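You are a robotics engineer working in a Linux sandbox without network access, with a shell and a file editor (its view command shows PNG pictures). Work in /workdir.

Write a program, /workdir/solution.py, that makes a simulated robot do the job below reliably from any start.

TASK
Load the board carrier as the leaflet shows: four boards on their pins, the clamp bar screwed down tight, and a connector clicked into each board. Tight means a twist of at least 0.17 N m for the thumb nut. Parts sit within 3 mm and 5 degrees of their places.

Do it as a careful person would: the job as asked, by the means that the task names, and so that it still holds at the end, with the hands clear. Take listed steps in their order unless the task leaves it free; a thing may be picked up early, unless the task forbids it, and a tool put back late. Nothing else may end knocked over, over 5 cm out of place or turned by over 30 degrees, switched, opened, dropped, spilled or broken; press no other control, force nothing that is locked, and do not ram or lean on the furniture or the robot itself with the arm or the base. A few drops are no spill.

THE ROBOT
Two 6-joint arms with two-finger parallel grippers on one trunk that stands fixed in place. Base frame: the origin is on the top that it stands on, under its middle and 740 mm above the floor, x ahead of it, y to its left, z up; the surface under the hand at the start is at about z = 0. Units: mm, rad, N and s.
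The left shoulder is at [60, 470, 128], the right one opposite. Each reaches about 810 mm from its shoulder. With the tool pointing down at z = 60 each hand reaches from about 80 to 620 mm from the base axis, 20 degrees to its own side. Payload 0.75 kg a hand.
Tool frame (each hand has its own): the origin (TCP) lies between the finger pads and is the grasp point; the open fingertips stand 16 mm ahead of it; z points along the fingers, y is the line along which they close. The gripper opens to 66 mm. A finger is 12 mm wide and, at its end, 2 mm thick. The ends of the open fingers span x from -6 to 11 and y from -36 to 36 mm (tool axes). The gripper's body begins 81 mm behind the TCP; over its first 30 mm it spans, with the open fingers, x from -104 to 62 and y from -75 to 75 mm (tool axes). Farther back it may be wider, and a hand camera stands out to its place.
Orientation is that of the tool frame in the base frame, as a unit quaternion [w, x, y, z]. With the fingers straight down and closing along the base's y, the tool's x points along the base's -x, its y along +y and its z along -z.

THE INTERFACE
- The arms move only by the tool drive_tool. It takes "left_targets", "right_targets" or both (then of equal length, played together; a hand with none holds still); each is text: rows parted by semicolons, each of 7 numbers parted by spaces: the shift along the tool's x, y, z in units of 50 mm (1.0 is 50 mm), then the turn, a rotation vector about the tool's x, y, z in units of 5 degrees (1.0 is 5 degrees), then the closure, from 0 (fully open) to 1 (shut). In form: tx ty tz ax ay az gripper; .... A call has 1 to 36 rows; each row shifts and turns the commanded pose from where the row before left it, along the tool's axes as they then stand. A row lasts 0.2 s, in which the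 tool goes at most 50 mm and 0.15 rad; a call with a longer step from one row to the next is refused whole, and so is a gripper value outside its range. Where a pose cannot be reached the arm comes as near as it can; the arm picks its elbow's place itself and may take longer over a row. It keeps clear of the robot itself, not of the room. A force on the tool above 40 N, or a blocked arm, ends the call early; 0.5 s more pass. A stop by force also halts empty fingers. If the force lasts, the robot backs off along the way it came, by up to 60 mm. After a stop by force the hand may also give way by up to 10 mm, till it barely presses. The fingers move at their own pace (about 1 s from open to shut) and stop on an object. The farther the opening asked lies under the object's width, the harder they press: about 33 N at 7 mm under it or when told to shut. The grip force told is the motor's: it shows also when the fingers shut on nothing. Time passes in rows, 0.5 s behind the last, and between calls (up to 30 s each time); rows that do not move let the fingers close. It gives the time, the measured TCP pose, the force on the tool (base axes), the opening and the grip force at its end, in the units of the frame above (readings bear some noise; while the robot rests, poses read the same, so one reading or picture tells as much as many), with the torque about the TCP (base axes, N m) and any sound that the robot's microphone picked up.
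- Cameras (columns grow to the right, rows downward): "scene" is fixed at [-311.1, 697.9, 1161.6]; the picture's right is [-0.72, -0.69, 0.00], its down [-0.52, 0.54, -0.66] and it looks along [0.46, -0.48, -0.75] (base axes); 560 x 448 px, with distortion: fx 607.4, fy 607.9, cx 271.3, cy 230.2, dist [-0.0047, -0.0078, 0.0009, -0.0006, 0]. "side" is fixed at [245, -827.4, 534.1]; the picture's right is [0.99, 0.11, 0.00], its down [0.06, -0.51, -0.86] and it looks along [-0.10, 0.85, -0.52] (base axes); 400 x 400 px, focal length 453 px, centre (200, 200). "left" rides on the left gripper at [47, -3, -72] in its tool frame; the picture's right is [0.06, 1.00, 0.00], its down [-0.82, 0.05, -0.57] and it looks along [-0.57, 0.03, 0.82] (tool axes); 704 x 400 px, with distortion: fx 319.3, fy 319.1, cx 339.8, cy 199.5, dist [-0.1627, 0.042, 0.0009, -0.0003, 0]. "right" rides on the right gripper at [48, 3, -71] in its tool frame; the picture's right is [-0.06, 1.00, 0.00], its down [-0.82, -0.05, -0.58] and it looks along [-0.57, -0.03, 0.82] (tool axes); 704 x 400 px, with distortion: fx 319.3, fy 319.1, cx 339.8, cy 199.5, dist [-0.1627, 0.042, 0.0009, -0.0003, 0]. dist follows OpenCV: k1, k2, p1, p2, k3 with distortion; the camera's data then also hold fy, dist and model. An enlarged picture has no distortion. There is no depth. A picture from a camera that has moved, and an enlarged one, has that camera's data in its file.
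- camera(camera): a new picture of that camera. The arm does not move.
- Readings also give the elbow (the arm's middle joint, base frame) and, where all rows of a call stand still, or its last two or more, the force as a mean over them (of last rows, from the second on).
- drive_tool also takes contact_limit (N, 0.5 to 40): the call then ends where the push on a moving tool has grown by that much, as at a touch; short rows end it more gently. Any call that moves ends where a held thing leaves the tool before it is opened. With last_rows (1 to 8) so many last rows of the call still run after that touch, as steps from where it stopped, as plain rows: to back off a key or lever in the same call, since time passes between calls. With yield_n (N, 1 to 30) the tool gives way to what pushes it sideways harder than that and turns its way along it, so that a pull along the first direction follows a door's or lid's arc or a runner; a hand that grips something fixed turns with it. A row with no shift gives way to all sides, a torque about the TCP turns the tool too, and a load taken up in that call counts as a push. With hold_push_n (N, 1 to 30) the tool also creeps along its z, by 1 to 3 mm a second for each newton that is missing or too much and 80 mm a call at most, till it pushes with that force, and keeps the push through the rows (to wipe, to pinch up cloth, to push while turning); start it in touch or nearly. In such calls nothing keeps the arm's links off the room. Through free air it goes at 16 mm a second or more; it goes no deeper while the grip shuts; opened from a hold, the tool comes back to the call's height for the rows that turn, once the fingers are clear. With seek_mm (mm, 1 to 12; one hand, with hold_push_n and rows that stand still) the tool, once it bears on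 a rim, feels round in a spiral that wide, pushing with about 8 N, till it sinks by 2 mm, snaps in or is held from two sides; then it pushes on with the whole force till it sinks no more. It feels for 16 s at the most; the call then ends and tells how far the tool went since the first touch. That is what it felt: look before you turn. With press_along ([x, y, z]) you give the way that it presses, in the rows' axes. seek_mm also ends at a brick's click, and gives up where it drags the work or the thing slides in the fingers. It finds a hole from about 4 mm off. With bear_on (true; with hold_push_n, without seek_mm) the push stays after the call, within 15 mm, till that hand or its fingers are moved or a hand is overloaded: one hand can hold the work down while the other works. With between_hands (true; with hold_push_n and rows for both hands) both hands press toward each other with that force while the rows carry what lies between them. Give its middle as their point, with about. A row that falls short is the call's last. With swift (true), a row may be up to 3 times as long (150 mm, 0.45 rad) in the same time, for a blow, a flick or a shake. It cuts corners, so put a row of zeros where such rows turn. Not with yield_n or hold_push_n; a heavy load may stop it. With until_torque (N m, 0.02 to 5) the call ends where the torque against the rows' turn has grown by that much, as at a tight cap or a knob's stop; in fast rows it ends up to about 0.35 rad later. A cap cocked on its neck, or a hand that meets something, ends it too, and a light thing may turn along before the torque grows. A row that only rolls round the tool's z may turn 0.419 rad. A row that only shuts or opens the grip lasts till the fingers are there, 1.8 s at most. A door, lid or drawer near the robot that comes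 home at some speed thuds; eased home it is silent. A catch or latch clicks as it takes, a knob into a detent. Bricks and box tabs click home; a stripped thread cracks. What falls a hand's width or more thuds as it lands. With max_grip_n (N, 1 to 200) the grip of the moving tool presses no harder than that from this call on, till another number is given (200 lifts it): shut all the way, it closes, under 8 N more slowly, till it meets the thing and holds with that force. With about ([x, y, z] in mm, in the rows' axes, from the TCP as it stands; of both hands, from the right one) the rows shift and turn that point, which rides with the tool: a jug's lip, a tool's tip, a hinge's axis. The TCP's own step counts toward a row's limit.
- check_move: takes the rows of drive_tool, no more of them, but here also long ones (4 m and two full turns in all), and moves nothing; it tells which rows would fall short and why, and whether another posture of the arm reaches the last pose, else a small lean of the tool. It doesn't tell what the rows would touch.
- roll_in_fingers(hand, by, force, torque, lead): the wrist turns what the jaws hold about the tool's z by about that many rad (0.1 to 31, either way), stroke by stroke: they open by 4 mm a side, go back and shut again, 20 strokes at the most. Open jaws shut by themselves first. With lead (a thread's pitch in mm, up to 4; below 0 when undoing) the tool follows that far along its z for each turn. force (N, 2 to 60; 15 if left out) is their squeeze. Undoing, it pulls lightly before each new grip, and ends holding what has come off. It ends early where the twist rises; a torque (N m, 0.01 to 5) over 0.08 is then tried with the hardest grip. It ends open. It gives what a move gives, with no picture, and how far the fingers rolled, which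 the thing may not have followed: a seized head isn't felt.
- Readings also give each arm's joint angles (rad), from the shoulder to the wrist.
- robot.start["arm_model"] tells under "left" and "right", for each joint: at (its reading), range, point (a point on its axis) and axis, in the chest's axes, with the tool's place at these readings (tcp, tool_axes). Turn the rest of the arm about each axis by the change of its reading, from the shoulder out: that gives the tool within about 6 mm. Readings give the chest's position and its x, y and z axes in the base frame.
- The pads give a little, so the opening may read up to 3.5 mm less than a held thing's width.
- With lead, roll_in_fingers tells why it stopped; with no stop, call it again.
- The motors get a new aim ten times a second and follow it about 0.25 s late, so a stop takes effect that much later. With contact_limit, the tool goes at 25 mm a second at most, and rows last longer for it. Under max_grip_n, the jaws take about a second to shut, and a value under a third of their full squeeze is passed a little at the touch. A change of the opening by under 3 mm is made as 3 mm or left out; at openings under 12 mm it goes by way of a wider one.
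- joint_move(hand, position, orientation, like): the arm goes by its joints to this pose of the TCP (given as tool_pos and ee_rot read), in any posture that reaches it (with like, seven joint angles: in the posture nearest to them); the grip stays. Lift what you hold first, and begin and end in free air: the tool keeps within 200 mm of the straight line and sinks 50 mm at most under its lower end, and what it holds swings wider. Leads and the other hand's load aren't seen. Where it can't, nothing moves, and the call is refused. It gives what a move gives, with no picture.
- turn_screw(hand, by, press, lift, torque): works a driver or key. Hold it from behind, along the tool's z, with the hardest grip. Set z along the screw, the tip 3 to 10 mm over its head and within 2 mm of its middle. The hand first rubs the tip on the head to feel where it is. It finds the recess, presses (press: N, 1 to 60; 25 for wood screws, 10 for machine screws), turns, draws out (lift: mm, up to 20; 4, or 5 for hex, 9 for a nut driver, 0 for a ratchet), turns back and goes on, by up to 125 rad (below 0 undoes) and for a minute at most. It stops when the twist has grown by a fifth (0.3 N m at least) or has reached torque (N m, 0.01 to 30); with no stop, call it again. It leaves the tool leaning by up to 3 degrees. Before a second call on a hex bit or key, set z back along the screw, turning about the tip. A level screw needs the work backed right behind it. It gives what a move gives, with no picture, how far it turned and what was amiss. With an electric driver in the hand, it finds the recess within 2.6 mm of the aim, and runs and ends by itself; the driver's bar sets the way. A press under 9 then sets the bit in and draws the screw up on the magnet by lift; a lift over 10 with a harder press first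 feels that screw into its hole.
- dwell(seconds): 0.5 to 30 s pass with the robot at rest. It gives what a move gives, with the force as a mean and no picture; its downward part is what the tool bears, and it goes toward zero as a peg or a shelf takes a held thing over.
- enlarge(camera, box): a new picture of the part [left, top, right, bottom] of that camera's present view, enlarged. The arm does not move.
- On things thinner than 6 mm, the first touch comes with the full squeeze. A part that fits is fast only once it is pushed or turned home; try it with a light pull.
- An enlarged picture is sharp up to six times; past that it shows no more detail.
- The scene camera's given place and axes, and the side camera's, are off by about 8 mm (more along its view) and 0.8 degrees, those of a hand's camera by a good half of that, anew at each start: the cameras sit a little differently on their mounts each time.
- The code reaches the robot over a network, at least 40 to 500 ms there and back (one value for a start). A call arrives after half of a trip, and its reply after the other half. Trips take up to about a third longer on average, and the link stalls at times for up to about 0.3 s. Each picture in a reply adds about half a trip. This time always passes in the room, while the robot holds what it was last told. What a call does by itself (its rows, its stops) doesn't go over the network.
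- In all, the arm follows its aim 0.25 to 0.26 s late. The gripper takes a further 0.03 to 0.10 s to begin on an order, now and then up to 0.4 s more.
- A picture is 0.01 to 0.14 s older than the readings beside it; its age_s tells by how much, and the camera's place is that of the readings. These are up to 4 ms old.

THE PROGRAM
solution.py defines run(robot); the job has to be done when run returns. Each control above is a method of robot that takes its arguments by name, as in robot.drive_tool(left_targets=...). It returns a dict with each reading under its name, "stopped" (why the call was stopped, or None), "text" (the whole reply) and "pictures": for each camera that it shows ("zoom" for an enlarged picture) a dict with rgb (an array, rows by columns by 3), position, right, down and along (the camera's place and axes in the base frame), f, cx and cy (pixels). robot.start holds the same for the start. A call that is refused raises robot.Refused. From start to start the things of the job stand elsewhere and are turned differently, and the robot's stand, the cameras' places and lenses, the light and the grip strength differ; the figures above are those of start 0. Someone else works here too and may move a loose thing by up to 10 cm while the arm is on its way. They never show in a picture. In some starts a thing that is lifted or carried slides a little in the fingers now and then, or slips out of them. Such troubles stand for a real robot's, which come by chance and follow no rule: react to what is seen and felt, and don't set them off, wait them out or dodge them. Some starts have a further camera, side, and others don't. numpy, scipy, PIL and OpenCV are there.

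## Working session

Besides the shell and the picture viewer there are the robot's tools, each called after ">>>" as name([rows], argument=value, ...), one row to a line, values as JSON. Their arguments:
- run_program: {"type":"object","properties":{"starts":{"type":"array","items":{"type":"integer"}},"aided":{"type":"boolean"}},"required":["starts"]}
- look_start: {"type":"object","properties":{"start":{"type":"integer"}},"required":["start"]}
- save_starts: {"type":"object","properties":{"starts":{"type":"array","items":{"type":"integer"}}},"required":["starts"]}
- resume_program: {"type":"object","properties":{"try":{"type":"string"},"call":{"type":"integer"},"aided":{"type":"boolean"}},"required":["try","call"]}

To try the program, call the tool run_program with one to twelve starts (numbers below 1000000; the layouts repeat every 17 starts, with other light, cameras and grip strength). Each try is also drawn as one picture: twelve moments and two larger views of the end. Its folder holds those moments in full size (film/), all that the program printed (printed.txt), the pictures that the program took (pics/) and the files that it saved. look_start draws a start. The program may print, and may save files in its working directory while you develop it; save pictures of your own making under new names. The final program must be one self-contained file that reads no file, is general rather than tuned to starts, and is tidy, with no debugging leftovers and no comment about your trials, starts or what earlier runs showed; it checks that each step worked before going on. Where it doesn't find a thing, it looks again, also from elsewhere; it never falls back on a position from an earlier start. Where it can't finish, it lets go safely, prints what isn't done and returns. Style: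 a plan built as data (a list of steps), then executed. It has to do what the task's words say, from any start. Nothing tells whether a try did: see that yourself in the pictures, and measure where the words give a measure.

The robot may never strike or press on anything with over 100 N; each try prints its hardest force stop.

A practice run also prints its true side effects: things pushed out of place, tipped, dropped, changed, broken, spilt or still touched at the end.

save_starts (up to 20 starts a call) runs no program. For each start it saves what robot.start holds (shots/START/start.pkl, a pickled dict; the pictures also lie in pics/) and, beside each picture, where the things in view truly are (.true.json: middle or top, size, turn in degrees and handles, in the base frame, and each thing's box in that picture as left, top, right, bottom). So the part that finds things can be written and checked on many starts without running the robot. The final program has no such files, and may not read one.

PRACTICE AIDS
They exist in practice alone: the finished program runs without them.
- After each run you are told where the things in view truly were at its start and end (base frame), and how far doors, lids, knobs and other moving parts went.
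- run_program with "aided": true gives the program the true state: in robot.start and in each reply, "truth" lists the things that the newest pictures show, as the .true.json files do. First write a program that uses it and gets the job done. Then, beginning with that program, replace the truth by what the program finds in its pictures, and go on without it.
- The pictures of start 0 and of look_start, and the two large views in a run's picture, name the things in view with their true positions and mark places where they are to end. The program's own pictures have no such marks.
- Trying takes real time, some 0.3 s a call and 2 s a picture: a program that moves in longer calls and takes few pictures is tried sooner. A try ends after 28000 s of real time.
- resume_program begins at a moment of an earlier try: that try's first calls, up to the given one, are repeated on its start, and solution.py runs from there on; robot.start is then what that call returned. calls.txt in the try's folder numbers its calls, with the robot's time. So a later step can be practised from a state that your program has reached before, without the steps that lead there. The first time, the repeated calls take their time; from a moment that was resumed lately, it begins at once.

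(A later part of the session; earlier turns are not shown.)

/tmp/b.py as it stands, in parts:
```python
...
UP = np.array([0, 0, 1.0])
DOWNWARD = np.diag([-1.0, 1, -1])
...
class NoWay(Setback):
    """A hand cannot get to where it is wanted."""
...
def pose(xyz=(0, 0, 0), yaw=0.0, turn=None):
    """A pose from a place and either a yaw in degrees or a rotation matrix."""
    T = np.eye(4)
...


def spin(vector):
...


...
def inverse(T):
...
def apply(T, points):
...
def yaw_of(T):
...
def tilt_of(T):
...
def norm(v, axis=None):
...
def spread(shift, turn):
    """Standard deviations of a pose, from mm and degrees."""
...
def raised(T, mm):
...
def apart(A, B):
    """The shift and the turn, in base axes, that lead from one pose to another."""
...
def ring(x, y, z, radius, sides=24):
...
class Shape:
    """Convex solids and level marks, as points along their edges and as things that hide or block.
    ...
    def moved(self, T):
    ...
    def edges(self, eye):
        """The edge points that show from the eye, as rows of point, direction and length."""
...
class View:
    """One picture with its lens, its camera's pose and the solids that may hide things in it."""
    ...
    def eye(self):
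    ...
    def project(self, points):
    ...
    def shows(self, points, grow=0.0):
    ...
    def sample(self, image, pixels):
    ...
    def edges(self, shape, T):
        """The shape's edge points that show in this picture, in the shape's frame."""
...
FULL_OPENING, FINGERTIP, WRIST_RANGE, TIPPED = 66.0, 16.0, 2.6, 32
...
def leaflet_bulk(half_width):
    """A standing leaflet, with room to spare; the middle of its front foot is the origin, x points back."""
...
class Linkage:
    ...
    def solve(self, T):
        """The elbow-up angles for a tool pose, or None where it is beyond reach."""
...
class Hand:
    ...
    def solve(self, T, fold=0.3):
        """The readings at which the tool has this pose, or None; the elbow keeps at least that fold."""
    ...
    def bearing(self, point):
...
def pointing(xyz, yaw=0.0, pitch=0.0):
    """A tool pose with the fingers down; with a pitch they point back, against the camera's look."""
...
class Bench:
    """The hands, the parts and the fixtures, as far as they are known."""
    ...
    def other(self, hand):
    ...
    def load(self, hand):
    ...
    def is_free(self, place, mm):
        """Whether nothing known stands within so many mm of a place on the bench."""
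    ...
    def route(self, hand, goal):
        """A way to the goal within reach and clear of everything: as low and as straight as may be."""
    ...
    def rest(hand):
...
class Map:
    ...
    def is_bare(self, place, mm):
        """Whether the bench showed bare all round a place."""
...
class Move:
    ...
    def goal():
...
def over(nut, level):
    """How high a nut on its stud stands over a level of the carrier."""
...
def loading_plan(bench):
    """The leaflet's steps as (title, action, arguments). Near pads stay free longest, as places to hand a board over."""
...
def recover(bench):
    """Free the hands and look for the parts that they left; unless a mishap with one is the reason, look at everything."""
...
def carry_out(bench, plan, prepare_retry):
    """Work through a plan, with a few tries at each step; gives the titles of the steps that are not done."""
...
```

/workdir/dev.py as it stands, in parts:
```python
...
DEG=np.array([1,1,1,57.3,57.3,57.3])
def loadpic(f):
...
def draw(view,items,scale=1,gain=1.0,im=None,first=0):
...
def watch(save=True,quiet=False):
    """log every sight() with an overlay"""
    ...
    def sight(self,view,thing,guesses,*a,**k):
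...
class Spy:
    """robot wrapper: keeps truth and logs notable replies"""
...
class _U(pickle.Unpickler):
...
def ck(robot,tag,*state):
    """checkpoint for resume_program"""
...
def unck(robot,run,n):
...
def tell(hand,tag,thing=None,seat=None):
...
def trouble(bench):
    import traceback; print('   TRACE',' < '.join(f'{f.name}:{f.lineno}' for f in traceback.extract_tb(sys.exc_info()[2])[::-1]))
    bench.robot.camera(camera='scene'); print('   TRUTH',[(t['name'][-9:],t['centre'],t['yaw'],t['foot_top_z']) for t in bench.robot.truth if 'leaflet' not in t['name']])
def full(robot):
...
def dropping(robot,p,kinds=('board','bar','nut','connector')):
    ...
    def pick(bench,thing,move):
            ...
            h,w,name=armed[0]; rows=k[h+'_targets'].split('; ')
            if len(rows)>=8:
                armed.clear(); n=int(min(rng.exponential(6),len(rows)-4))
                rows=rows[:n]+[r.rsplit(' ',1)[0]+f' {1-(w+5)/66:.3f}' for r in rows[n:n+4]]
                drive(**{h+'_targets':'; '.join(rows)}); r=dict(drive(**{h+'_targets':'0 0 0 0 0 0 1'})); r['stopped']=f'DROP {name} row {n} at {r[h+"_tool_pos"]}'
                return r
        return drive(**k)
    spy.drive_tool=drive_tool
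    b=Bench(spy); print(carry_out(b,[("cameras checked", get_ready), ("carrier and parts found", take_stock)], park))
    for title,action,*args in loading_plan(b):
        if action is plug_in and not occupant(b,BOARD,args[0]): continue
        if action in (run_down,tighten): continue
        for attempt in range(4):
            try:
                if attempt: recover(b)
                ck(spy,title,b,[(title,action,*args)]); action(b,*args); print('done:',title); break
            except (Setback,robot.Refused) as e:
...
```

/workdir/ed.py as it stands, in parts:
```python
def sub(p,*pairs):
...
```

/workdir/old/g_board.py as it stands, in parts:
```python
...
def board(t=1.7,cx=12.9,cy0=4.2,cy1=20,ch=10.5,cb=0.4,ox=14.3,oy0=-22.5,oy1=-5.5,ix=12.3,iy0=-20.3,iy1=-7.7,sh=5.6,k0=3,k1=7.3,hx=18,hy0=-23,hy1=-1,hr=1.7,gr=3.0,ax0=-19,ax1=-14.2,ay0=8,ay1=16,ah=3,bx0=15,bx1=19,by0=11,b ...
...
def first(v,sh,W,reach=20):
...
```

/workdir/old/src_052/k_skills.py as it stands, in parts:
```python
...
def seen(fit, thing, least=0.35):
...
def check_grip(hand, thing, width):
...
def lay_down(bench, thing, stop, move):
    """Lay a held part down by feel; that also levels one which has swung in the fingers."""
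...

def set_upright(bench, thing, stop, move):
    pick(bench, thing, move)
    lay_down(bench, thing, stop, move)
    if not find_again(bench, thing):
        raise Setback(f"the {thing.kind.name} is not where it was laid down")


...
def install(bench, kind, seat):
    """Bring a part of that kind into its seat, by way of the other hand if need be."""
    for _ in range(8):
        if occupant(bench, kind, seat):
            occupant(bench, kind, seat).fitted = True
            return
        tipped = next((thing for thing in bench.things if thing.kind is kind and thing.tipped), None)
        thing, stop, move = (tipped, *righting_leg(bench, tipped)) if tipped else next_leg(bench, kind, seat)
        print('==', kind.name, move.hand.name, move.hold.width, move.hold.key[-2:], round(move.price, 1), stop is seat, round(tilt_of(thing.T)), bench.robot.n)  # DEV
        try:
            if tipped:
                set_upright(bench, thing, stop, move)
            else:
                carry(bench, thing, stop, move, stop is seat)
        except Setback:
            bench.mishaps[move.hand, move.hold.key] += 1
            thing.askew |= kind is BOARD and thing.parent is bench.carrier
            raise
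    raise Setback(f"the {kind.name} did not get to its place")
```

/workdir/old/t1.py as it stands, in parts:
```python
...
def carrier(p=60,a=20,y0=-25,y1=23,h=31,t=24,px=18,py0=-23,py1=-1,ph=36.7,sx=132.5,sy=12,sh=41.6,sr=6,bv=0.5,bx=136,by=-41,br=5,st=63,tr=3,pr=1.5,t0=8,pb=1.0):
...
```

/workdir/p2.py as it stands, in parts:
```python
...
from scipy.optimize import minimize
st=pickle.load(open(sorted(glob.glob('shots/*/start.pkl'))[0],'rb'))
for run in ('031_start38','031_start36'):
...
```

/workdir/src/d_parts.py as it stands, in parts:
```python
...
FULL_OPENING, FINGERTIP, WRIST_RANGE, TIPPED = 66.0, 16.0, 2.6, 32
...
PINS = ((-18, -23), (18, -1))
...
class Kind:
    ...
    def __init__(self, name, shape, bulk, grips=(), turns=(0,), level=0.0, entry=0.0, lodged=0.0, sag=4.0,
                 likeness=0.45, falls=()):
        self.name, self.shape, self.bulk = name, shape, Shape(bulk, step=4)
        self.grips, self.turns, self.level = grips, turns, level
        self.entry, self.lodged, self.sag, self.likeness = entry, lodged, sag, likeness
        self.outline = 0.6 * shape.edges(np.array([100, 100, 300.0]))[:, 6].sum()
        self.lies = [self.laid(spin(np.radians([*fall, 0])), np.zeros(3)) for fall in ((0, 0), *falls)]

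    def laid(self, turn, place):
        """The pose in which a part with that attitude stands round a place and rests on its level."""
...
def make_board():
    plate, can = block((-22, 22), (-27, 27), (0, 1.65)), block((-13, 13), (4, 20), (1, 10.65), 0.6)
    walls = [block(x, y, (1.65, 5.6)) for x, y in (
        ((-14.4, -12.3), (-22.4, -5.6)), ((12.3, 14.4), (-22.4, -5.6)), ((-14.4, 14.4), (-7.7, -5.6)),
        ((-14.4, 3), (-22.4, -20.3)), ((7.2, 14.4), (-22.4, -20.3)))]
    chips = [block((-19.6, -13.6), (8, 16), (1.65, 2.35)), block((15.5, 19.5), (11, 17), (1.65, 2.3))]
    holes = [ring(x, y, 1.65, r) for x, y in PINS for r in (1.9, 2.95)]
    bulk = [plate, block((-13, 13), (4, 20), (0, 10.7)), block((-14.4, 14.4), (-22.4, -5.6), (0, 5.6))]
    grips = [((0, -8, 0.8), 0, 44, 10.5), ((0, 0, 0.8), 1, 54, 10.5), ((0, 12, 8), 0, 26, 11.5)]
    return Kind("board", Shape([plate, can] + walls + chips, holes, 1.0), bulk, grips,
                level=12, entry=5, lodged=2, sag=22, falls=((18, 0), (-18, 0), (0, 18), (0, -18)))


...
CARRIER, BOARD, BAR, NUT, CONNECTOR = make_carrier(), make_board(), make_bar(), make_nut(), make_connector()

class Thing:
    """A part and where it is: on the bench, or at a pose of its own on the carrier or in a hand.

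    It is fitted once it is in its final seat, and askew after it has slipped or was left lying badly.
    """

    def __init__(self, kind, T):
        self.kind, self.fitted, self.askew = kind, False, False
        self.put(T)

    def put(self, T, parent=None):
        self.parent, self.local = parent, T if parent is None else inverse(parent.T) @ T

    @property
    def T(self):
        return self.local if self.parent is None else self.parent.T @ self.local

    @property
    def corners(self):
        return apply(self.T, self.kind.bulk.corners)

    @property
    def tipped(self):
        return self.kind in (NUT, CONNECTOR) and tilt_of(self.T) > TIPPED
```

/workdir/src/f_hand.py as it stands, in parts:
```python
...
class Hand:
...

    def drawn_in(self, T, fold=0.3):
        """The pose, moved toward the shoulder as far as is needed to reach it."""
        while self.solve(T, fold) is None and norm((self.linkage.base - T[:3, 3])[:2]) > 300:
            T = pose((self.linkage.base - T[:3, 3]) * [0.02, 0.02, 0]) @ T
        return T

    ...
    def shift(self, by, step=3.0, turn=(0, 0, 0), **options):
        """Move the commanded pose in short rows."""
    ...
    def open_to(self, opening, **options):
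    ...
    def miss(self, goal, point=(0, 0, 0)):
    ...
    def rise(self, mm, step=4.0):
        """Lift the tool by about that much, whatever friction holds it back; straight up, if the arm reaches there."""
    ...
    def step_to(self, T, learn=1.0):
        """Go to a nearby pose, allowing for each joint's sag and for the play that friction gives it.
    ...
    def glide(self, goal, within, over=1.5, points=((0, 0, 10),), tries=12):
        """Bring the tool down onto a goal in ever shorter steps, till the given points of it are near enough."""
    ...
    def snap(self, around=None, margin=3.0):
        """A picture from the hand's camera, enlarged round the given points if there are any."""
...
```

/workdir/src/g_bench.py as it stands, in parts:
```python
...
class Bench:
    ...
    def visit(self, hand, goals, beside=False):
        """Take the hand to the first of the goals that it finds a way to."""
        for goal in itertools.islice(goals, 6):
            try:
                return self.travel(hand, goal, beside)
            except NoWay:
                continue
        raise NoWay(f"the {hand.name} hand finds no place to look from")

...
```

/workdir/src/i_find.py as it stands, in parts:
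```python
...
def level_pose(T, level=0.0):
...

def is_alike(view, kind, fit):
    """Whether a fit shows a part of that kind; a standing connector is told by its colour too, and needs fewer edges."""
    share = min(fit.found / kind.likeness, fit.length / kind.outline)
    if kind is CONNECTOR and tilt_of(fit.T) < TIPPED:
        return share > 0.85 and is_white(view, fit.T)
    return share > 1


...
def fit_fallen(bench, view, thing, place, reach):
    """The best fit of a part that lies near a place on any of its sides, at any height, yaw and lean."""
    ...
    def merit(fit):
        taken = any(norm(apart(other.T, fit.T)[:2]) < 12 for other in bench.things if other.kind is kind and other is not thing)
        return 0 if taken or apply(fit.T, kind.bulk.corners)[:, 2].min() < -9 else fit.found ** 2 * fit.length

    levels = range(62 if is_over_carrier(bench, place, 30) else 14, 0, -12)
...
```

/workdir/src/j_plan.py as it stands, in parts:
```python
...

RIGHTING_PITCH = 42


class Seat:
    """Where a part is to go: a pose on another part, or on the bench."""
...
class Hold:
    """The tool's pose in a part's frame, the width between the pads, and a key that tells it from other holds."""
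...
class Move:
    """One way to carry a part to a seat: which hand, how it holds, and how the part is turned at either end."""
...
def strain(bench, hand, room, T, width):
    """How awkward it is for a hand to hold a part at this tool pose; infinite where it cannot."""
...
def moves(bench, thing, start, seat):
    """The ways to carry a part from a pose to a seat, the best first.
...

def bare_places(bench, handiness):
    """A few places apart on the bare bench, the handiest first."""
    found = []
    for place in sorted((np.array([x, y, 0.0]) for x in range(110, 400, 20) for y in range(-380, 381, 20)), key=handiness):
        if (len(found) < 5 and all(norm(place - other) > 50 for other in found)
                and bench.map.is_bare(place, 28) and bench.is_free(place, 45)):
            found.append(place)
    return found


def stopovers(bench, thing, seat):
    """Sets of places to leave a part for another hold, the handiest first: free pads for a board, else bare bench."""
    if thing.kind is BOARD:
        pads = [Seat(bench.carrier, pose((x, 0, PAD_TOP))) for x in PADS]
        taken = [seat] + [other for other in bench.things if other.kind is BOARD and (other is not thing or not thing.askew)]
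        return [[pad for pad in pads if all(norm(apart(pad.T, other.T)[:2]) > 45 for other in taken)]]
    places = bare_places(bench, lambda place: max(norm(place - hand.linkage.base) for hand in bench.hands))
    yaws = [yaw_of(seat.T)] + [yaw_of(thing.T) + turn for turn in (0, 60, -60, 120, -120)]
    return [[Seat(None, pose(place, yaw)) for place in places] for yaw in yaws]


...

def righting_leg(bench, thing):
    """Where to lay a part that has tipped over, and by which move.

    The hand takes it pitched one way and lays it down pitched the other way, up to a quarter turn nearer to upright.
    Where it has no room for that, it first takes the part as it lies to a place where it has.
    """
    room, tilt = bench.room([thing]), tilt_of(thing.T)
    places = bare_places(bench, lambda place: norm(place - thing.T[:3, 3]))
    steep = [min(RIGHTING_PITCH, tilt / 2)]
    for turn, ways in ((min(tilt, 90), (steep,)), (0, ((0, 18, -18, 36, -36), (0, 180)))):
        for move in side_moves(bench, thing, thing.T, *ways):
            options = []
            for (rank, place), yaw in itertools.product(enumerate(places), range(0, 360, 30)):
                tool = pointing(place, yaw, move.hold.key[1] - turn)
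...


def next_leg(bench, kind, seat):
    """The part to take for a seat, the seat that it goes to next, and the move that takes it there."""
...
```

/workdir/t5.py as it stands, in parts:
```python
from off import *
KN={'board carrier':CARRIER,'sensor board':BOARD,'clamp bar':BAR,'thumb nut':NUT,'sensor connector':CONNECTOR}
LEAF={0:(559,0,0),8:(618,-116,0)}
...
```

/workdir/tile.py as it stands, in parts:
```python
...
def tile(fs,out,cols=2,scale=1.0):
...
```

```bash
cd /workdir && grep -h "^== board .* 26 " runs/0[345]*/log.txt | wc -l; grep -l "^== board .* 26 " runs/0[345]*/log.txt | tr '\n' ' '; cat ed.py; python3 - <<'E'
from ed import sub
sub('d_parts.py',
 ("self.lies = [self.laid(spin(np.radians([*fall, 0])), np.zeros(3)) for fall in ((0, 0), *falls)]",
  "self.lies = [self.laid(spin(np.radians([0, y, 0])) @ spin(np.radians([x, 0, 0])), np.zeros(3))\n                     for x, y in ((0, 0), *falls)]"),
 ("holes = [ring(x, y, 1.65, r) for x, y in PINS for r in (1.9, 2.95)]",
  "holes = [ring(x, y, 1.65, r) for x, y in PINS for r in (1.9, 2.95)] + [ring(x, y, 0, 1.9)[::-1] for x, y in PINS]"),
 ("level=12, entry=5, lodged=2, sag=22, falls=((18, 0), (-18, 0), (0, 18), (0, -18)))",
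  "level=12, entry=5, lodged=2, sag=22,\n                falls=((18, 0), (-18, 0), (0, 18), (0, -18), (180, 0), (165, 0), (195, 0), (180, 15), (180, -15)))"),
 ("""        return self.kind in (NUT, CONNECTOR) and tilt_of(self.T) > TIPPED""",
  """        return is_face_down(self.kind, self.T) or (self.kind in (NUT, CONNECTOR) and tilt_of(self.T) > TIPPED)"""),
 ("""class Thing:
""","""def is_face_down(kind, T):
    return kind is BOARD and T[2, 2] < 0


class Thing:
"""))
sub('i_find.py',
 ('''def is_alike(view, kind, fit):
    """Whether a fit shows a part of that kind; a standing connector is told by its colour too, and needs fewer edges."""
    share = min(fit.found / kind.likeness, fit.length / kind.outline)
''','''def is_plain_green(view, T):
    """Whether a board shows its back, which is green all over."""
    points = apply(T, np.array([[x, y, 0.0] for x in range(-15, 16, 5) for y in range(-21, 22, 6)]))
    red, green, blue = np.log(view.sample(view.rgb, view.project(points[None]))[0] + 10).T
    plain = (green - (red + blue) / 2 > 0.06) & (green > blue - 0.03) & (np.abs(green - np.median(green)) < 0.3)
    return plain[view.shows(points)].sum() > 0.9 * max(view.shows(points).sum(), 25)


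def is_alike(view, kind, fit):
    """Whether a fit shows a part of that kind; one that is told by its colour too needs fewer edges."""
    share = min(fit.found / kind.likeness, fit.length / kind.outline)
    if is_face_down(kind, fit.T):
        return fit.found > 0.6 and fit.length > 140 and is_plain_green(view, fit.T)
'''),
 ("""        return 0 if taken or apply(fit.T, kind.bulk.corners)[:, 2].min() < -9 else fit.found ** 2 * fit.length
""","""        wrong_side = is_face_down(kind, fit.T) and not is_plain_green(view, fit.T)
        return 0 if taken or wrong_side or apply(fit.T, kind.bulk.corners)[:, 2].min() < -9 else fit.found ** 2 * fit.length
"""))
E
cat > t17.py <<'E'
import dev,pickle,sys,time,glob
from dev import *
st=pickle.load(open(sorted(glob.glob('shots/*/start.pkl'))[0],'rb'))
class R: start=st
b=Bench(R); b.carrier.put(pose((296,-1,0),-93)); b.things=[b.carrier]
print('outline',BOARD.outline)
ims=[]
for n,tr in ((179,(313,29)),(180,(313,29)),(197,(313,29)),(380,(372,299)),(393,(372,299)),(159,None),(360,None)):
    v=View(loadpic(f'runs/053_start113/pics/{n}_zoom.png')); v.hand=b.hands[0]; v.fingers=Shape()
    th=Thing(BOARD,pose())
    if tr is None:
        d=v.camera[:3,2]; tr=(v.eye+d*(15-v.eye[2])/d[2])[:2]
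    t=time.time(); f=fit_fallen(b,v,th,np.r_[tr,12.],28)
    print(n,round(f.found,2),round(f.length),f.T[:3,3],round(yaw_of(f.T)),round(tilt_of(f.T)),is_alike(v,BOARD,f),round(time.time()-t,1))
    ims.append(draw(v,[(BOARD.shape,f.T)]))
tile(ims,'/tmp/t17.png',4,0.55)
E
python3 t17.py
```

```text
14
runs/040_start51/log.txt runs/040_start53/log.txt runs/040_start54/log.txt runs/040_start55/log.txt runs/045_start64/log.txt runs/049_start75/log.txt runs/049_start77/log.txt runs/051_start87/log.txt def sub(p,*pairs):
    p='/workdir/src/'+p; s=open(p).read()
    for a,b in pairs:
        assert s.count(a)==1,(p,a,s.count(a))
        s=s.replace(a,b)
    open(p,'w').write(s)
outline 590.9396959007646
179 0.53 292 [306.04  33.05  53.91] -144 167 False 7.0
180 0.76 245 [309.25  29.5   48.04] -144 179 True 7.2
197 0.72 291 [311.3   26.17  48.73] -144 179 True 7.5
380 0.77 309 [367.62 296.85  20.93] -81 174 True 3.9
393 0.69 300 [371.26 295.59  20.79] -81 174 True 3.8
159 0.72 814 [378.93 202.68  17.07] -94 1 True 4.3
360 0.75 810 [387.14 275.85  16.72] -98 0 True 4.6
```

View /tmp/t17.png

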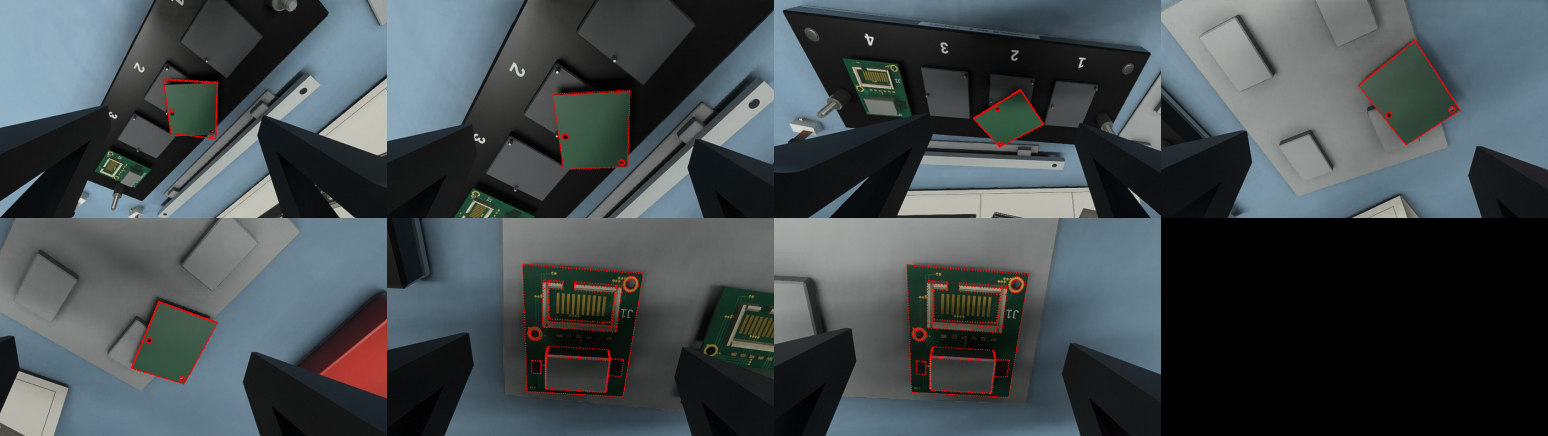

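```bash
cd /workdir && python3 - <<'E'
from ed import sub
sub('i_find.py',("fit.found > 0.6 and fit.length > 140 and","fit.found > 0.5 and fit.length > 150 and"))
sub('j_plan.py',
 ("RIGHTING_PITCH = 42\n","RIGHTING_PITCH, MEETING_PLACE = 42, (290, 0, 230)\n"),
 ('''def bare_places(bench, handiness):
    """A few places apart on the bare bench, the handiest first."""''','''def bare_places(bench, handiness, radius=28):
    """A few places apart on the bare bench, the handiest first."""'''),
 ("and bench.map.is_bare(place, 28) and bench.is_free(place, 45)):","and bench.map.is_bare(place, radius) and bench.is_free(place, radius + 17)):"),
 ('''def stopovers(bench, thing, seat):''','''def shared_places(bench, radius=28):
    """Bare places, first those that both hands reach best."""
    return bare_places(bench, lambda place: max(norm(place - hand.linkage.base) for hand in bench.hands), radius)


def stopovers(bench, thing, seat):'''),
 ("""    places = bare_places(bench, lambda place: max(norm(place - hand.linkage.base) for hand in bench.hands))
    yaws = [""","""    places, yaws = shared_places(bench), ["""),
 ('''def righting_leg(bench, thing):''','''def edge_hold(axis, flip=0, lean=0, depth=10.5, from_behind=False):
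    """A hold on the middles of two edges of a board."""
    side = pose(0.8 * UP, turn=DOWNWARD if from_behind else np.eye(3))
    local = side @ pointing((0, 0, 0), flip + 90 * (axis == 0), lean) @ pose(-depth * UP)
    return Hold(local, (44, 54)[axis], (axis, flip, lean))


def crossing_hold(hold):
    """The hold on a board's other two edges."""
    return edge_hold(1 - hold.key[0])


def turning_leg(bench, board):
    """Where the other hand is to lay a board that lies face down, and the move that takes it from behind."""
    room, options = bench.room([board]), []
    for hand, *way in itertools.product(bench.hands, (0, 1), (0, 180), (0, 15, -15, 30, -30), (10.5, 12.5)):
        hold = edge_hold(*way, True)
        price = 0.05 * abs(way[2]) + 0.5 * (way[3] - 10.5) + 0.25 * bench.mishaps[hand, hold.key] ** 2
        options.append(Move(price + strain(bench, hand, room, board.T @ hold.local, hold.width), hand, hold, 0, 0))
    move = min(options, key=lambda move: move.price)
    taker, hold = bench.other(move.hand), crossing_hold(move.hold)
    stops = [(0.3 * rank + strain(bench, taker, room, T @ hold.local, hold.width), T)
             for rank, place in enumerate(shared_places(bench, 36))
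             for T in (pose(place + 7 * UP, yaw) for yaw in range(0, 360, 30))]
    price, T = min(stops, key=lambda stop: stop[0], default=(np.inf, None))
    if price + move.price == np.inf:
        raise NoWay("the hands cannot turn the board over")
    return Seat(None, raised(T, -7)), move


def meeting(bench, board):
    """The pose in which a held board is shown face on to the other hand, and the move by which that one takes it."""
    giver, room = board.parent, bench.room([board])
    taker, hold, options = bench.other(giver), crossing_hold(board.move.hold), []
    facing = pose(MEETING_PLACE, turn=spin([np.sign(giver.linkage.base[1]) * np.pi / 2, 0, 0]))
    for yaw, turn in itertools.product(range(0, 360, 30), (0, 180)):
        T = facing @ pose(yaw=yaw)
        price = (strain(bench, giver, room, T @ board.move.hold.local, board.move.hold.width)
                 + strain(bench, taker, room, T @ pose(yaw=turn) @ hold.local, hold.width))
        options.append((T, Move(price, taker, hold, turn, 0)))
    return min(options, key=lambda option: option[1].price)


def righting_leg(bench, thing):'''))
E
cat > t18.py <<'E'
import dev,pickle,sys,time,glob
from dev import *
st=pickle.load(open(sorted(glob.glob('shots/*/start.pkl'))[0],'rb'))
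class R: start=st
b=Bench(R); b.carrier.put(pose((296,-1,0),-93)); b.things=[b.carrier]; b.leaflets=leaflet_bulk(222).moved(pose((470,0,0)))
print(b.hands[0].linkage.limits.T, b.hands[0].linkage.tool,b.hands[0].linkage.sense)
for P in ((290,0,230),(290,0,170),(260,0,300),(220,0,230)):
  dev.MEETING_PLACE=P
  print(P)
  for g in b.hands:
   for axis,flip,lean in ((0,0,0),(1,0,0),(0,0,30),(1,0,-30)):
    for h in b.hands: h.angles=h.solve(b.rest(h))
    th=Thing(BOARD,pose()); hold=edge_hold(axis,flip,lean,10.5,True); th.move=Move(0,g,hold,0,0); th.parent=g; th.local=inverse(hold.local); b.things=[b.carrier,th]
    T,m=meeting(b,th); t=m.hand
    qa=g.solve(T@hold.local); goal=T@pose(yaw=m.pick_turn)@m.hold.local; qb=t.solve(goal)
    def rt(h,G):
        try: n=len(b.route(h,G)); h.angles=h.solve(G); return n
        except NoWay: return None
    r=rt(g,T@hold.local),rt(t,goal@pose(-50*UP))
    t.angles=t.solve(goal); g.angles=g.solve(T@hold.local@pose(-50*UP))
    r+=rt(g,b.rest(g)),rt(t,pointing((200,0,60),t.bearing(np.array([200,0,0]))))
    print('  ',g.name,axis,lean,round(m.price,2),qa,qb,r)
E
python3 t18.py
```

```text
[[-3.05 -1.82  0.03 -3.05 -1.83 -3.05]
 [ 3.05  1.22  3.11  3.05  2.2   3.05]] 199.82104493771422 -1.0
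(290, 0, 230)
   left 0 0 0.0 [ 0.85  0.17  2.06  2.18  0.94 -2.43] [ 0.84  0.17  2.06  2.17  0.94 -0.86] (33, 22, 33, 39)
   left 1 0 0.0 [0.85 0.17 2.06 2.18 0.94 2.28] [ 0.84  0.17  2.06  2.17  0.94 -2.43] (49, 33, 49, 29)
   left 0 30 0.0 [ 1.16  0.08  2.18 -2.96  0.7   1.43] [ 0.84  0.17  2.06  2.17  0.94 -2.43] (None, 33, None, None)
   left 1 -30 0.0 [0.73 0.33 1.62 1.42 1.23 2.36] [0.84 0.17 2.06 2.17 0.94 0.18] (37, 28, 38, 49)
   right 0 0 0.0 [0.85 0.17 2.06 2.18 0.94 0.71] [ 0.84  0.17  2.06  2.17  0.94 -0.86] (33, 22, 33, 39)
   right 1 0 0.0 [0.85 0.17 2.06 2.18 0.94 2.28] [0.84 0.17 2.06 2.17 0.94 0.71] (49, 33, 49, 55)
   right 0 30 0.0 [ 1.16  0.08  2.18 -2.96  0.7   1.43] [0.84 0.17 2.06 2.17 0.94 0.71] (None, 33, None, None)
   right 1 -30 0.0 [ 1.02  0.38  2.15  2.9   1.43 -2.4 ] [ 0.84  0.17  2.06  2.17  0.94 -0.34] (29, 22, 29, 44)
(290, 0, 170)
   left 0 0 0.0 [ 0.85  0.31  2.11  2.28  1.05 -0.52] [ 0.84  0.31  2.11  2.27  1.06 -2.09] (26, 30, 24, 26)
   left 1 0 0.0 [ 0.85  0.31  2.11  2.28  1.05 -0.52] [ 0.84  0.31  2.11  2.27  1.06 -2.09] (26, 30, 24, 26)
   left 0 30 0.0 [ 0.8   0.27  1.78  1.35  0.93 -1.27] [ 0.84  0.31  2.11  2.27  1.06 -0.52] (27, 24, 26, 41)
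   left 1 -30 0.0 [0.8  0.27 1.78 1.35 0.93 1.87] [ 0.84  0.31  2.11  2.27  1.06 -0.52] (33, 24, 32, 41)
   right 0 0 0.0 [ 0.85  0.31  2.11  2.28  1.05 -0.52] [ 0.84  0.31  2.11  2.27  1.06 -2.09] (26, 30, 24, 26)
   right 1 0 0.0 [ 0.85  0.31  2.11  2.28  1.05 -0.52] [ 0.84  0.31  2.11  2.27  1.06 -2.09] (26, 30, 24, 26)
   right 0 30 0.11 [ 0.9   0.15  1.91  1.34  0.59 -1.68] [0.84 0.31 2.11 2.27 1.06 2.1 ] (30, 51, 29, 67)
   right 1 -30 0.11 [0.9  0.15 1.91 1.34 0.59 1.46] [ 0.84  0.31  2.11  2.27  1.06 -1.04] (30, 24, 29, 36)
(260, 0, 300)
   left 0 0 0.0 [ 0.92 -0.01  2.02  2.08  0.77 -2.23] [ 0.91 -0.01  2.03  2.08  0.77 -0.66] (37, 26, 37, 43)
   left 1 0 0.0 [ 0.92 -0.01  2.02  2.08  0.77  2.48] [ 0.91 -0.01  2.03  2.08  0.77 -2.23] (53, 37, 53, 33)
   left 0 30 0.0 [ 0.96 -0.02  1.68  0.84  0.72 -1.03] [ 0.91 -0.01  2.03  2.08  0.77 -0.66] (32, 26, 34, 43)
   left 1 -30 0.0 [0.85 0.09 1.59 1.11 1.01 2.32] [ 0.91 -0.01  2.03  2.08  0.77 -0.14] (35, 26, 36, 48)
   right 0 0 0.0 [ 0.92 -0.01  2.02  2.08  0.77  0.91] [ 0.91 -0.01  2.03  2.08  0.77 -0.66] (37, 26, 37, 43)
   right 1 0 0.0 [ 0.92 -0.01  2.02  2.08  0.77  2.48] [ 0.91 -0.01  2.03  2.08  0.77  0.91] (53, 37, 53, 59)
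   right 0 30 0.0 [0.97 0.26 2.08 2.62 1.4  0.43] [ 0.91 -0.01  2.03  2.08  0.77 -0.66] (42, 26, 40, 43)
   right 1 -30 0.0 [ 1.1   0.16  2.17  2.96  1.22 -2.41] [ 0.91 -0.01  2.03  2.08  0.77 -0.14] (33, 26, 31, 48)
(220, 0, 230)
   left 0 0 0.0 [1.02 0.06 2.22 2.38 0.86 2.12] [1.02 0.06 2.22 2.38 0.87 0.55] (49, 33, 49, 55)
   left 1 0 0.0 [1.02 0.06 2.22 2.38 0.86 2.12] [1.02 0.06 2.22 2.38 0.87 0.55] (49, 33, 49, 55)
   left 0 30 0.0 [ 1.38  0.03  2.26 -2.65  0.78  1.21] [1.02 0.06 2.22 2.38 0.87 0.55] (None, 33, None, 55)
   left 1 -30 0.0 [0.85 0.18 1.84 1.5  1.11 2.3 ] [1.02 0.06 2.22 2.38 0.87 0.03] (37, 28, 38, 49)
   right 0 0 0.0 [1.02 0.06 2.22 2.38 0.86 0.55] [ 1.02  0.06  2.22  2.38  0.87 -1.02] (33, 22, 33, 39)
   right 1 0 0.0 [1.02 0.06 2.22 2.38 0.86 2.12] [1.02 0.06 2.22 2.38 0.87 0.55] (49, 33, 49, 55)
   right 0 30 0.0 [ 1.34  0.18  2.3  -2.9   1.17  0.95] [1.02 0.06 2.22 2.38 0.87 0.03] (None, 28, None, 49)
   right 1 -30 0.0 [ 1.34  0.18  2.3  -2.9   1.17 -2.19] [1.02 0.06 2.22 2.38 0.87 0.03] (None, 28, None, 49)
```

```bash
cd /workdir && python3 - <<'E'
from ed import sub
sub('j_plan.py',
 ("(290, 0, 230)","(290, 0, 210)"),
 ('''def meeting(bench, board):
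    """The pose in which a held board is shown face on to the other hand, and the move by which that one takes it."""
    giver, room = board.parent, bench.room([board])
    taker, hold, options = bench.other(giver), crossing_hold(board.move.hold), []
    facing = pose(MEETING_PLACE, turn=spin([np.sign(giver.linkage.base[1]) * np.pi / 2, 0, 0]))
    for yaw, turn in itertools.product(range(0, 360, 30), (0, 180)):
        T = facing @ pose(yaw=yaw)
        price = (strain(bench, giver, room, T @ board.move.hold.local, board.move.hold.width)
                 + strain(bench, taker, room, T @ pose(yaw=turn) @ hold.local, hold.width))
        options.append((T, Move(price, taker, hold, turn, 0)))
    return min(options, key=lambda option: option[1].price)
''','''def offers(hand, board):
    """Tool poses in which a hand shows a held board face on to the other one, the nearest posture first."""
    facing = pose(MEETING_PLACE, turn=spin([np.sign(hand.linkage.base[1]) * np.pi / 2, 0, 0]))
    goals = [facing @ pose(yaw=yaw) @ inverse(board.local) for yaw in range(0, 360, 30)]
    return hand.nearest_first(goals)
'''))
sub('f_hand.py',
 ('''    def drawn_in(self, T, fold=0.3):''','''    def nearest_first(self, goals):
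        """Those of the tool poses that are within reach, by how far the joints have to go."""
        return sorted((T for T in goals if self.solve(T) is not None), key=lambda T: norm(self.solve(T) - self.angles))

    def drawn_in(self, T, fold=0.3):'''))
sub('g_bench.py',
 ('''        raise NoWay(f"the {hand.name} hand finds no place to look from")''','''        raise NoWay(f"the {hand.name} hand finds no way to where it is needed")'''))
sub('k_skills.py',
 ('''def set_upright(bench, thing, stop, move):
    pick(bench, thing, move)
    lay_down(bench, thing, stop, move)
''','''def reach_offered(bench, hand, board, hold):
    """Put open fingers round a board that the other hand shows; it may be either way round, which is all one to the hold."""
    def ways_round(T):
        return [T @ pose(yaw=flip) @ hold.local for flip in (0, 180)]

    hand.open_to(FULL_OPENING)
    bench.visit(hand, hand.nearest_first([T @ pose(-55 * UP) for T in ways_round(board.T)]), True)
    T = board.T
    for reach, short in ((20, 25), (4, 12), (3, 0)):
        view = hand.snap(apply(T, BOARD.bulk.corners), reach + 4)
        guesses = [T @ pose(share * reach * UP, flip + yaw * reach) for flip in (0, 180) for yaw in (0, -0.25, 0.25, -0.5, 0.5)
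                   for share in (0, -0.6, 0.6)]
        T = seen(bench.sight(view, board, guesses, spread(reach, 0.4 * reach), reach, 0.7, None, 6), board)
        goal = hand.nearest_first(ways_round(T))[0] @ pose(-short * UP)
        for _ in range(5):
            if norm(hand.miss(goal)) > 1.5:
                hand.step_to(goal)
            tell(hand, f'offered {apart(hand.T, goal) * DEG}')  # DEV


def hand_over(bench, board, stop):
    """Pass a held board to the other hand, which takes it from its face; gives that hand's move."""
    giver, taker = board.parent, bench.other(board.parent)
    move = Move(0, taker, crossing_hold(board.move.hold), 0, 0)
    bench.visit(giver, offers(giver, board))
    try:
        reach_offered(bench, taker, board, move.hold)
        taker.open_to(0)
        check_grip(taker, board, move.hold.width)
        board.put(taker.T @ inverse(move.hold.local), taker)
        board.move, move.origin = move, stop
    finally:
        empty = bench.other(board.parent)
        empty.open_to(FULL_OPENING)
        empty.shift(-50 * empty.T[:3, 2])
    return move


def set_upright(bench, thing, stop, move):
    pick(bench, thing, move)
    lay_down(bench, thing, stop, hand_over(bench, thing, stop) if thing.kind is BOARD else move)
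'''),
 ("""        thing, stop, move = (tipped, *righting_leg(bench, tipped)) if tipped else next_leg(bench, kind, seat)
""","""        mend = turning_leg if kind is BOARD else righting_leg
        thing, stop, move = (tipped, *mend(bench, tipped)) if tipped else next_leg(bench, kind, seat)
"""))
E
grep -n "nearest_first" src/*.py; cat >> dev.py <<'E'

def flip_down(b,th,rng,onto=None):
    """dev: put an upright board down on its face"""
    place=onto if onto is not None else shared_places(b,36)[0]
    m=[m for m in moves(b,th,th.T,Seat(None,th.T)) if m.hold.width>40 and m.hold.key[2]==0 and m.hold.key[0][1]==0][0]
    hold=edge_hold(0,m.hold.key[1]); m=Move(0,m.hand,hold,0,0); pick(b,th,m)
    # pretend that it is held from behind
    giver=m.hand; taker=b.other(giver)
    facing=pose(MEETING_PLACE,turn=spin([-np.sign(giver.linkage.base[1])*np.pi/2,0,0]))
    b.visit(giver,giver.nearest_first([facing@pose(yaw=y)@inverse(th.local) for y in range(0,360,30)]))
    back=edge_hold(1,0,0,10.5,True); reach_offered(b,taker,th,back); taker.open_to(0); check_grip(taker,th,54)
    th.put(taker.T@inverse(back.local),taker); giver.open_to(66); giver.shift(-50*giver.T[:3,2])
    th.move=Move(0,taker,back,0,0)
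    b.visit(taker,[pointing(place+40*UP,taker.bearing(place)+y+rng.uniform(-40,40)) for y in (0,60,-60)])
    taker.glide(raised(pose(turn=taker.T[:3,:3],xyz=place),26),2,3)
    taker.open_to(66); th.put(level_pose(th.T,20)); th.askew=True; taker.rise(50)
    b.robot.camera(camera='scene')
def boards_truth(b): b.robot.camera(camera='scene'); return [(t['centre'],t['yaw'],t['foot_top_z']) for t in b.robot.truth if 'sensor board' in t['name']]
def flipping(robot,resume=None):
    sys.stdout=open('log.txt','w',buffering=1); t=time.time(); watch(); spy=Spy(robot)
    if resume: b,=unck(spy,*resume)
    else:
        b=Bench(spy); print(carry_out(b,[("cameras checked", get_ready), ("carrier and parts found", take_stock)], park)); ck(spy,'stock',b)
    rng=np.random.default_rng(int(abs(b.carrier.T[0,3]*10)))
    plan=loading_plan(b)
    for k in range(2):
        th=[x for x in b.things if x.kind is BOARD and not x.fitted and not x.askew][0]
        try:
            onto=None if k==0 else apply(b.carrier.T,(rng.uniform(-40,40),rng.uniform(-10,10),32))
            flip_down(b,th,rng,onto); print('DOWN',boards_truth(b))
        except (Setback,robot.Refused) as e:
            print('setback in flip_down',e); trouble(b); return
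        ck(spy,'down',b,plan[k:k+1]); recover(b); print('FOUND',th in b.things,th.T[:3,3],tilt_of(th.T))
        print(carry_out(b,plan[k:k+1],recover)); print('NOW',boards_truth(b))
    print('WALL',time.time()-t)
E
cat > solution.py <<'E'
import sys; sys.path.insert(0,'/workdir'); import dev
def run(robot): dev.flipping(robot)
E
python3 -c "import dev"
```

```text
src/f_hand.py:68:    def nearest_first(self, goals):
src/j_plan.py:176:    return hand.nearest_first(goals)
src/k_skills.py:244:    bench.visit(hand, hand.nearest_first([T @ pose(-55 * UP) for T in ways_round(board.T)]), True)
src/k_skills.py:251:        goal = hand.nearest_first(ways_round(T))[0] @ pose(-short * UP)
```

>>> run_program(starts=[113], aided=true)

```text
start 113: the program ran to its end; ended at 809 s after 369 calls; force stops 0; side effects: none; picture: runs/054_start113/film.png
truly, at the start (base frame, mm): board carrier middle [296.0, -1.0, 31.0], turned -93.0 degrees; sensor board middle [306.0, 289.0, 17.0], turned -95.0 degrees; sensor board middle [297.0, 215.0, 17.0], turned -100.0 degrees; sensor board middle [389.0, 279.0, 17.0], turned -98.0 degrees; sensor board middle [380.0, 205.0, 17.0], turned -94.0 degrees; clamp bar middle [394.0, -36.0, 17.0], turned -91.0 degrees; sensor connector middle [356.0, -213.0, 19.0], turned -103.0 degrees; sensor connector middle [478.0, -240.0, 19.0], turned -15.0 degrees; sensor connector middle [110.0, -262.0, 19.0], turned -113.0 degrees; sensor connector middle [266.0, -225.0, 19.0], turned 78.0 degrees; thumb nut middle [401.0, -357.0, 7.0], turned 32.0 degrees; thumb nut middle [537.0, -240.0, 7.0], turned -45.0 degrees; board rest middle [343.0, 247.0, 6.0], turned -97.0 degrees; bar rest middle [394.0, -36.0, 6.0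], turned -91.0 degrees; carrier leaflet middle [568.0, 48.0, 133.0], turned -86.0 degrees; red scrap tray middle [315.0, 460.0, 15.0], turned -90.0 degrees
truly, at the end (base frame, mm): board carrier middle [296.0, -1.0, 31.0], turned -93.0 degrees; sensor board middle [306.0, 289.0, 17.0], turned -95.0 degrees; sensor board middle [297.0, 215.0, 17.0], turned -100.0 degrees; sensor board middle [295.0, -31.0, 37.0], turned -93.0 degrees; sensor board middle [292.0, -91.0, 37.0], turned -93.0 degrees; clamp bar middle [394.0, -36.0, 17.0], turned -91.0 degrees; sensor connector middle [356.0, -213.0, 19.0], turned -103.0 degrees; sensor connector middle [478.0, -240.0, 19.0], turned -15.0 degrees; sensor connector middle [110.0, -262.0, 19.0], turned -113.0 degrees; sensor connector middle [266.0, -225.0, 19.0], turned 78.0 degrees; thumb nut middle [401.0, -357.0, 7.0], turned 32.0 degrees; thumb nut middle [537.0, -240.0, 7.0], turned -45.0 degrees; bar rest middle [394.0, -36.0, 6.0], turned -91.0 degrees; red scrap tray middle [315.0, 460.0, 15.0], turned -90.0 degrees; carrier leaflet middle [568.0, 48.0, 133.0], turned -86.0 degrees; board rest middle [343.0, 247.0, 6.0], turned -97.0 degrees
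```

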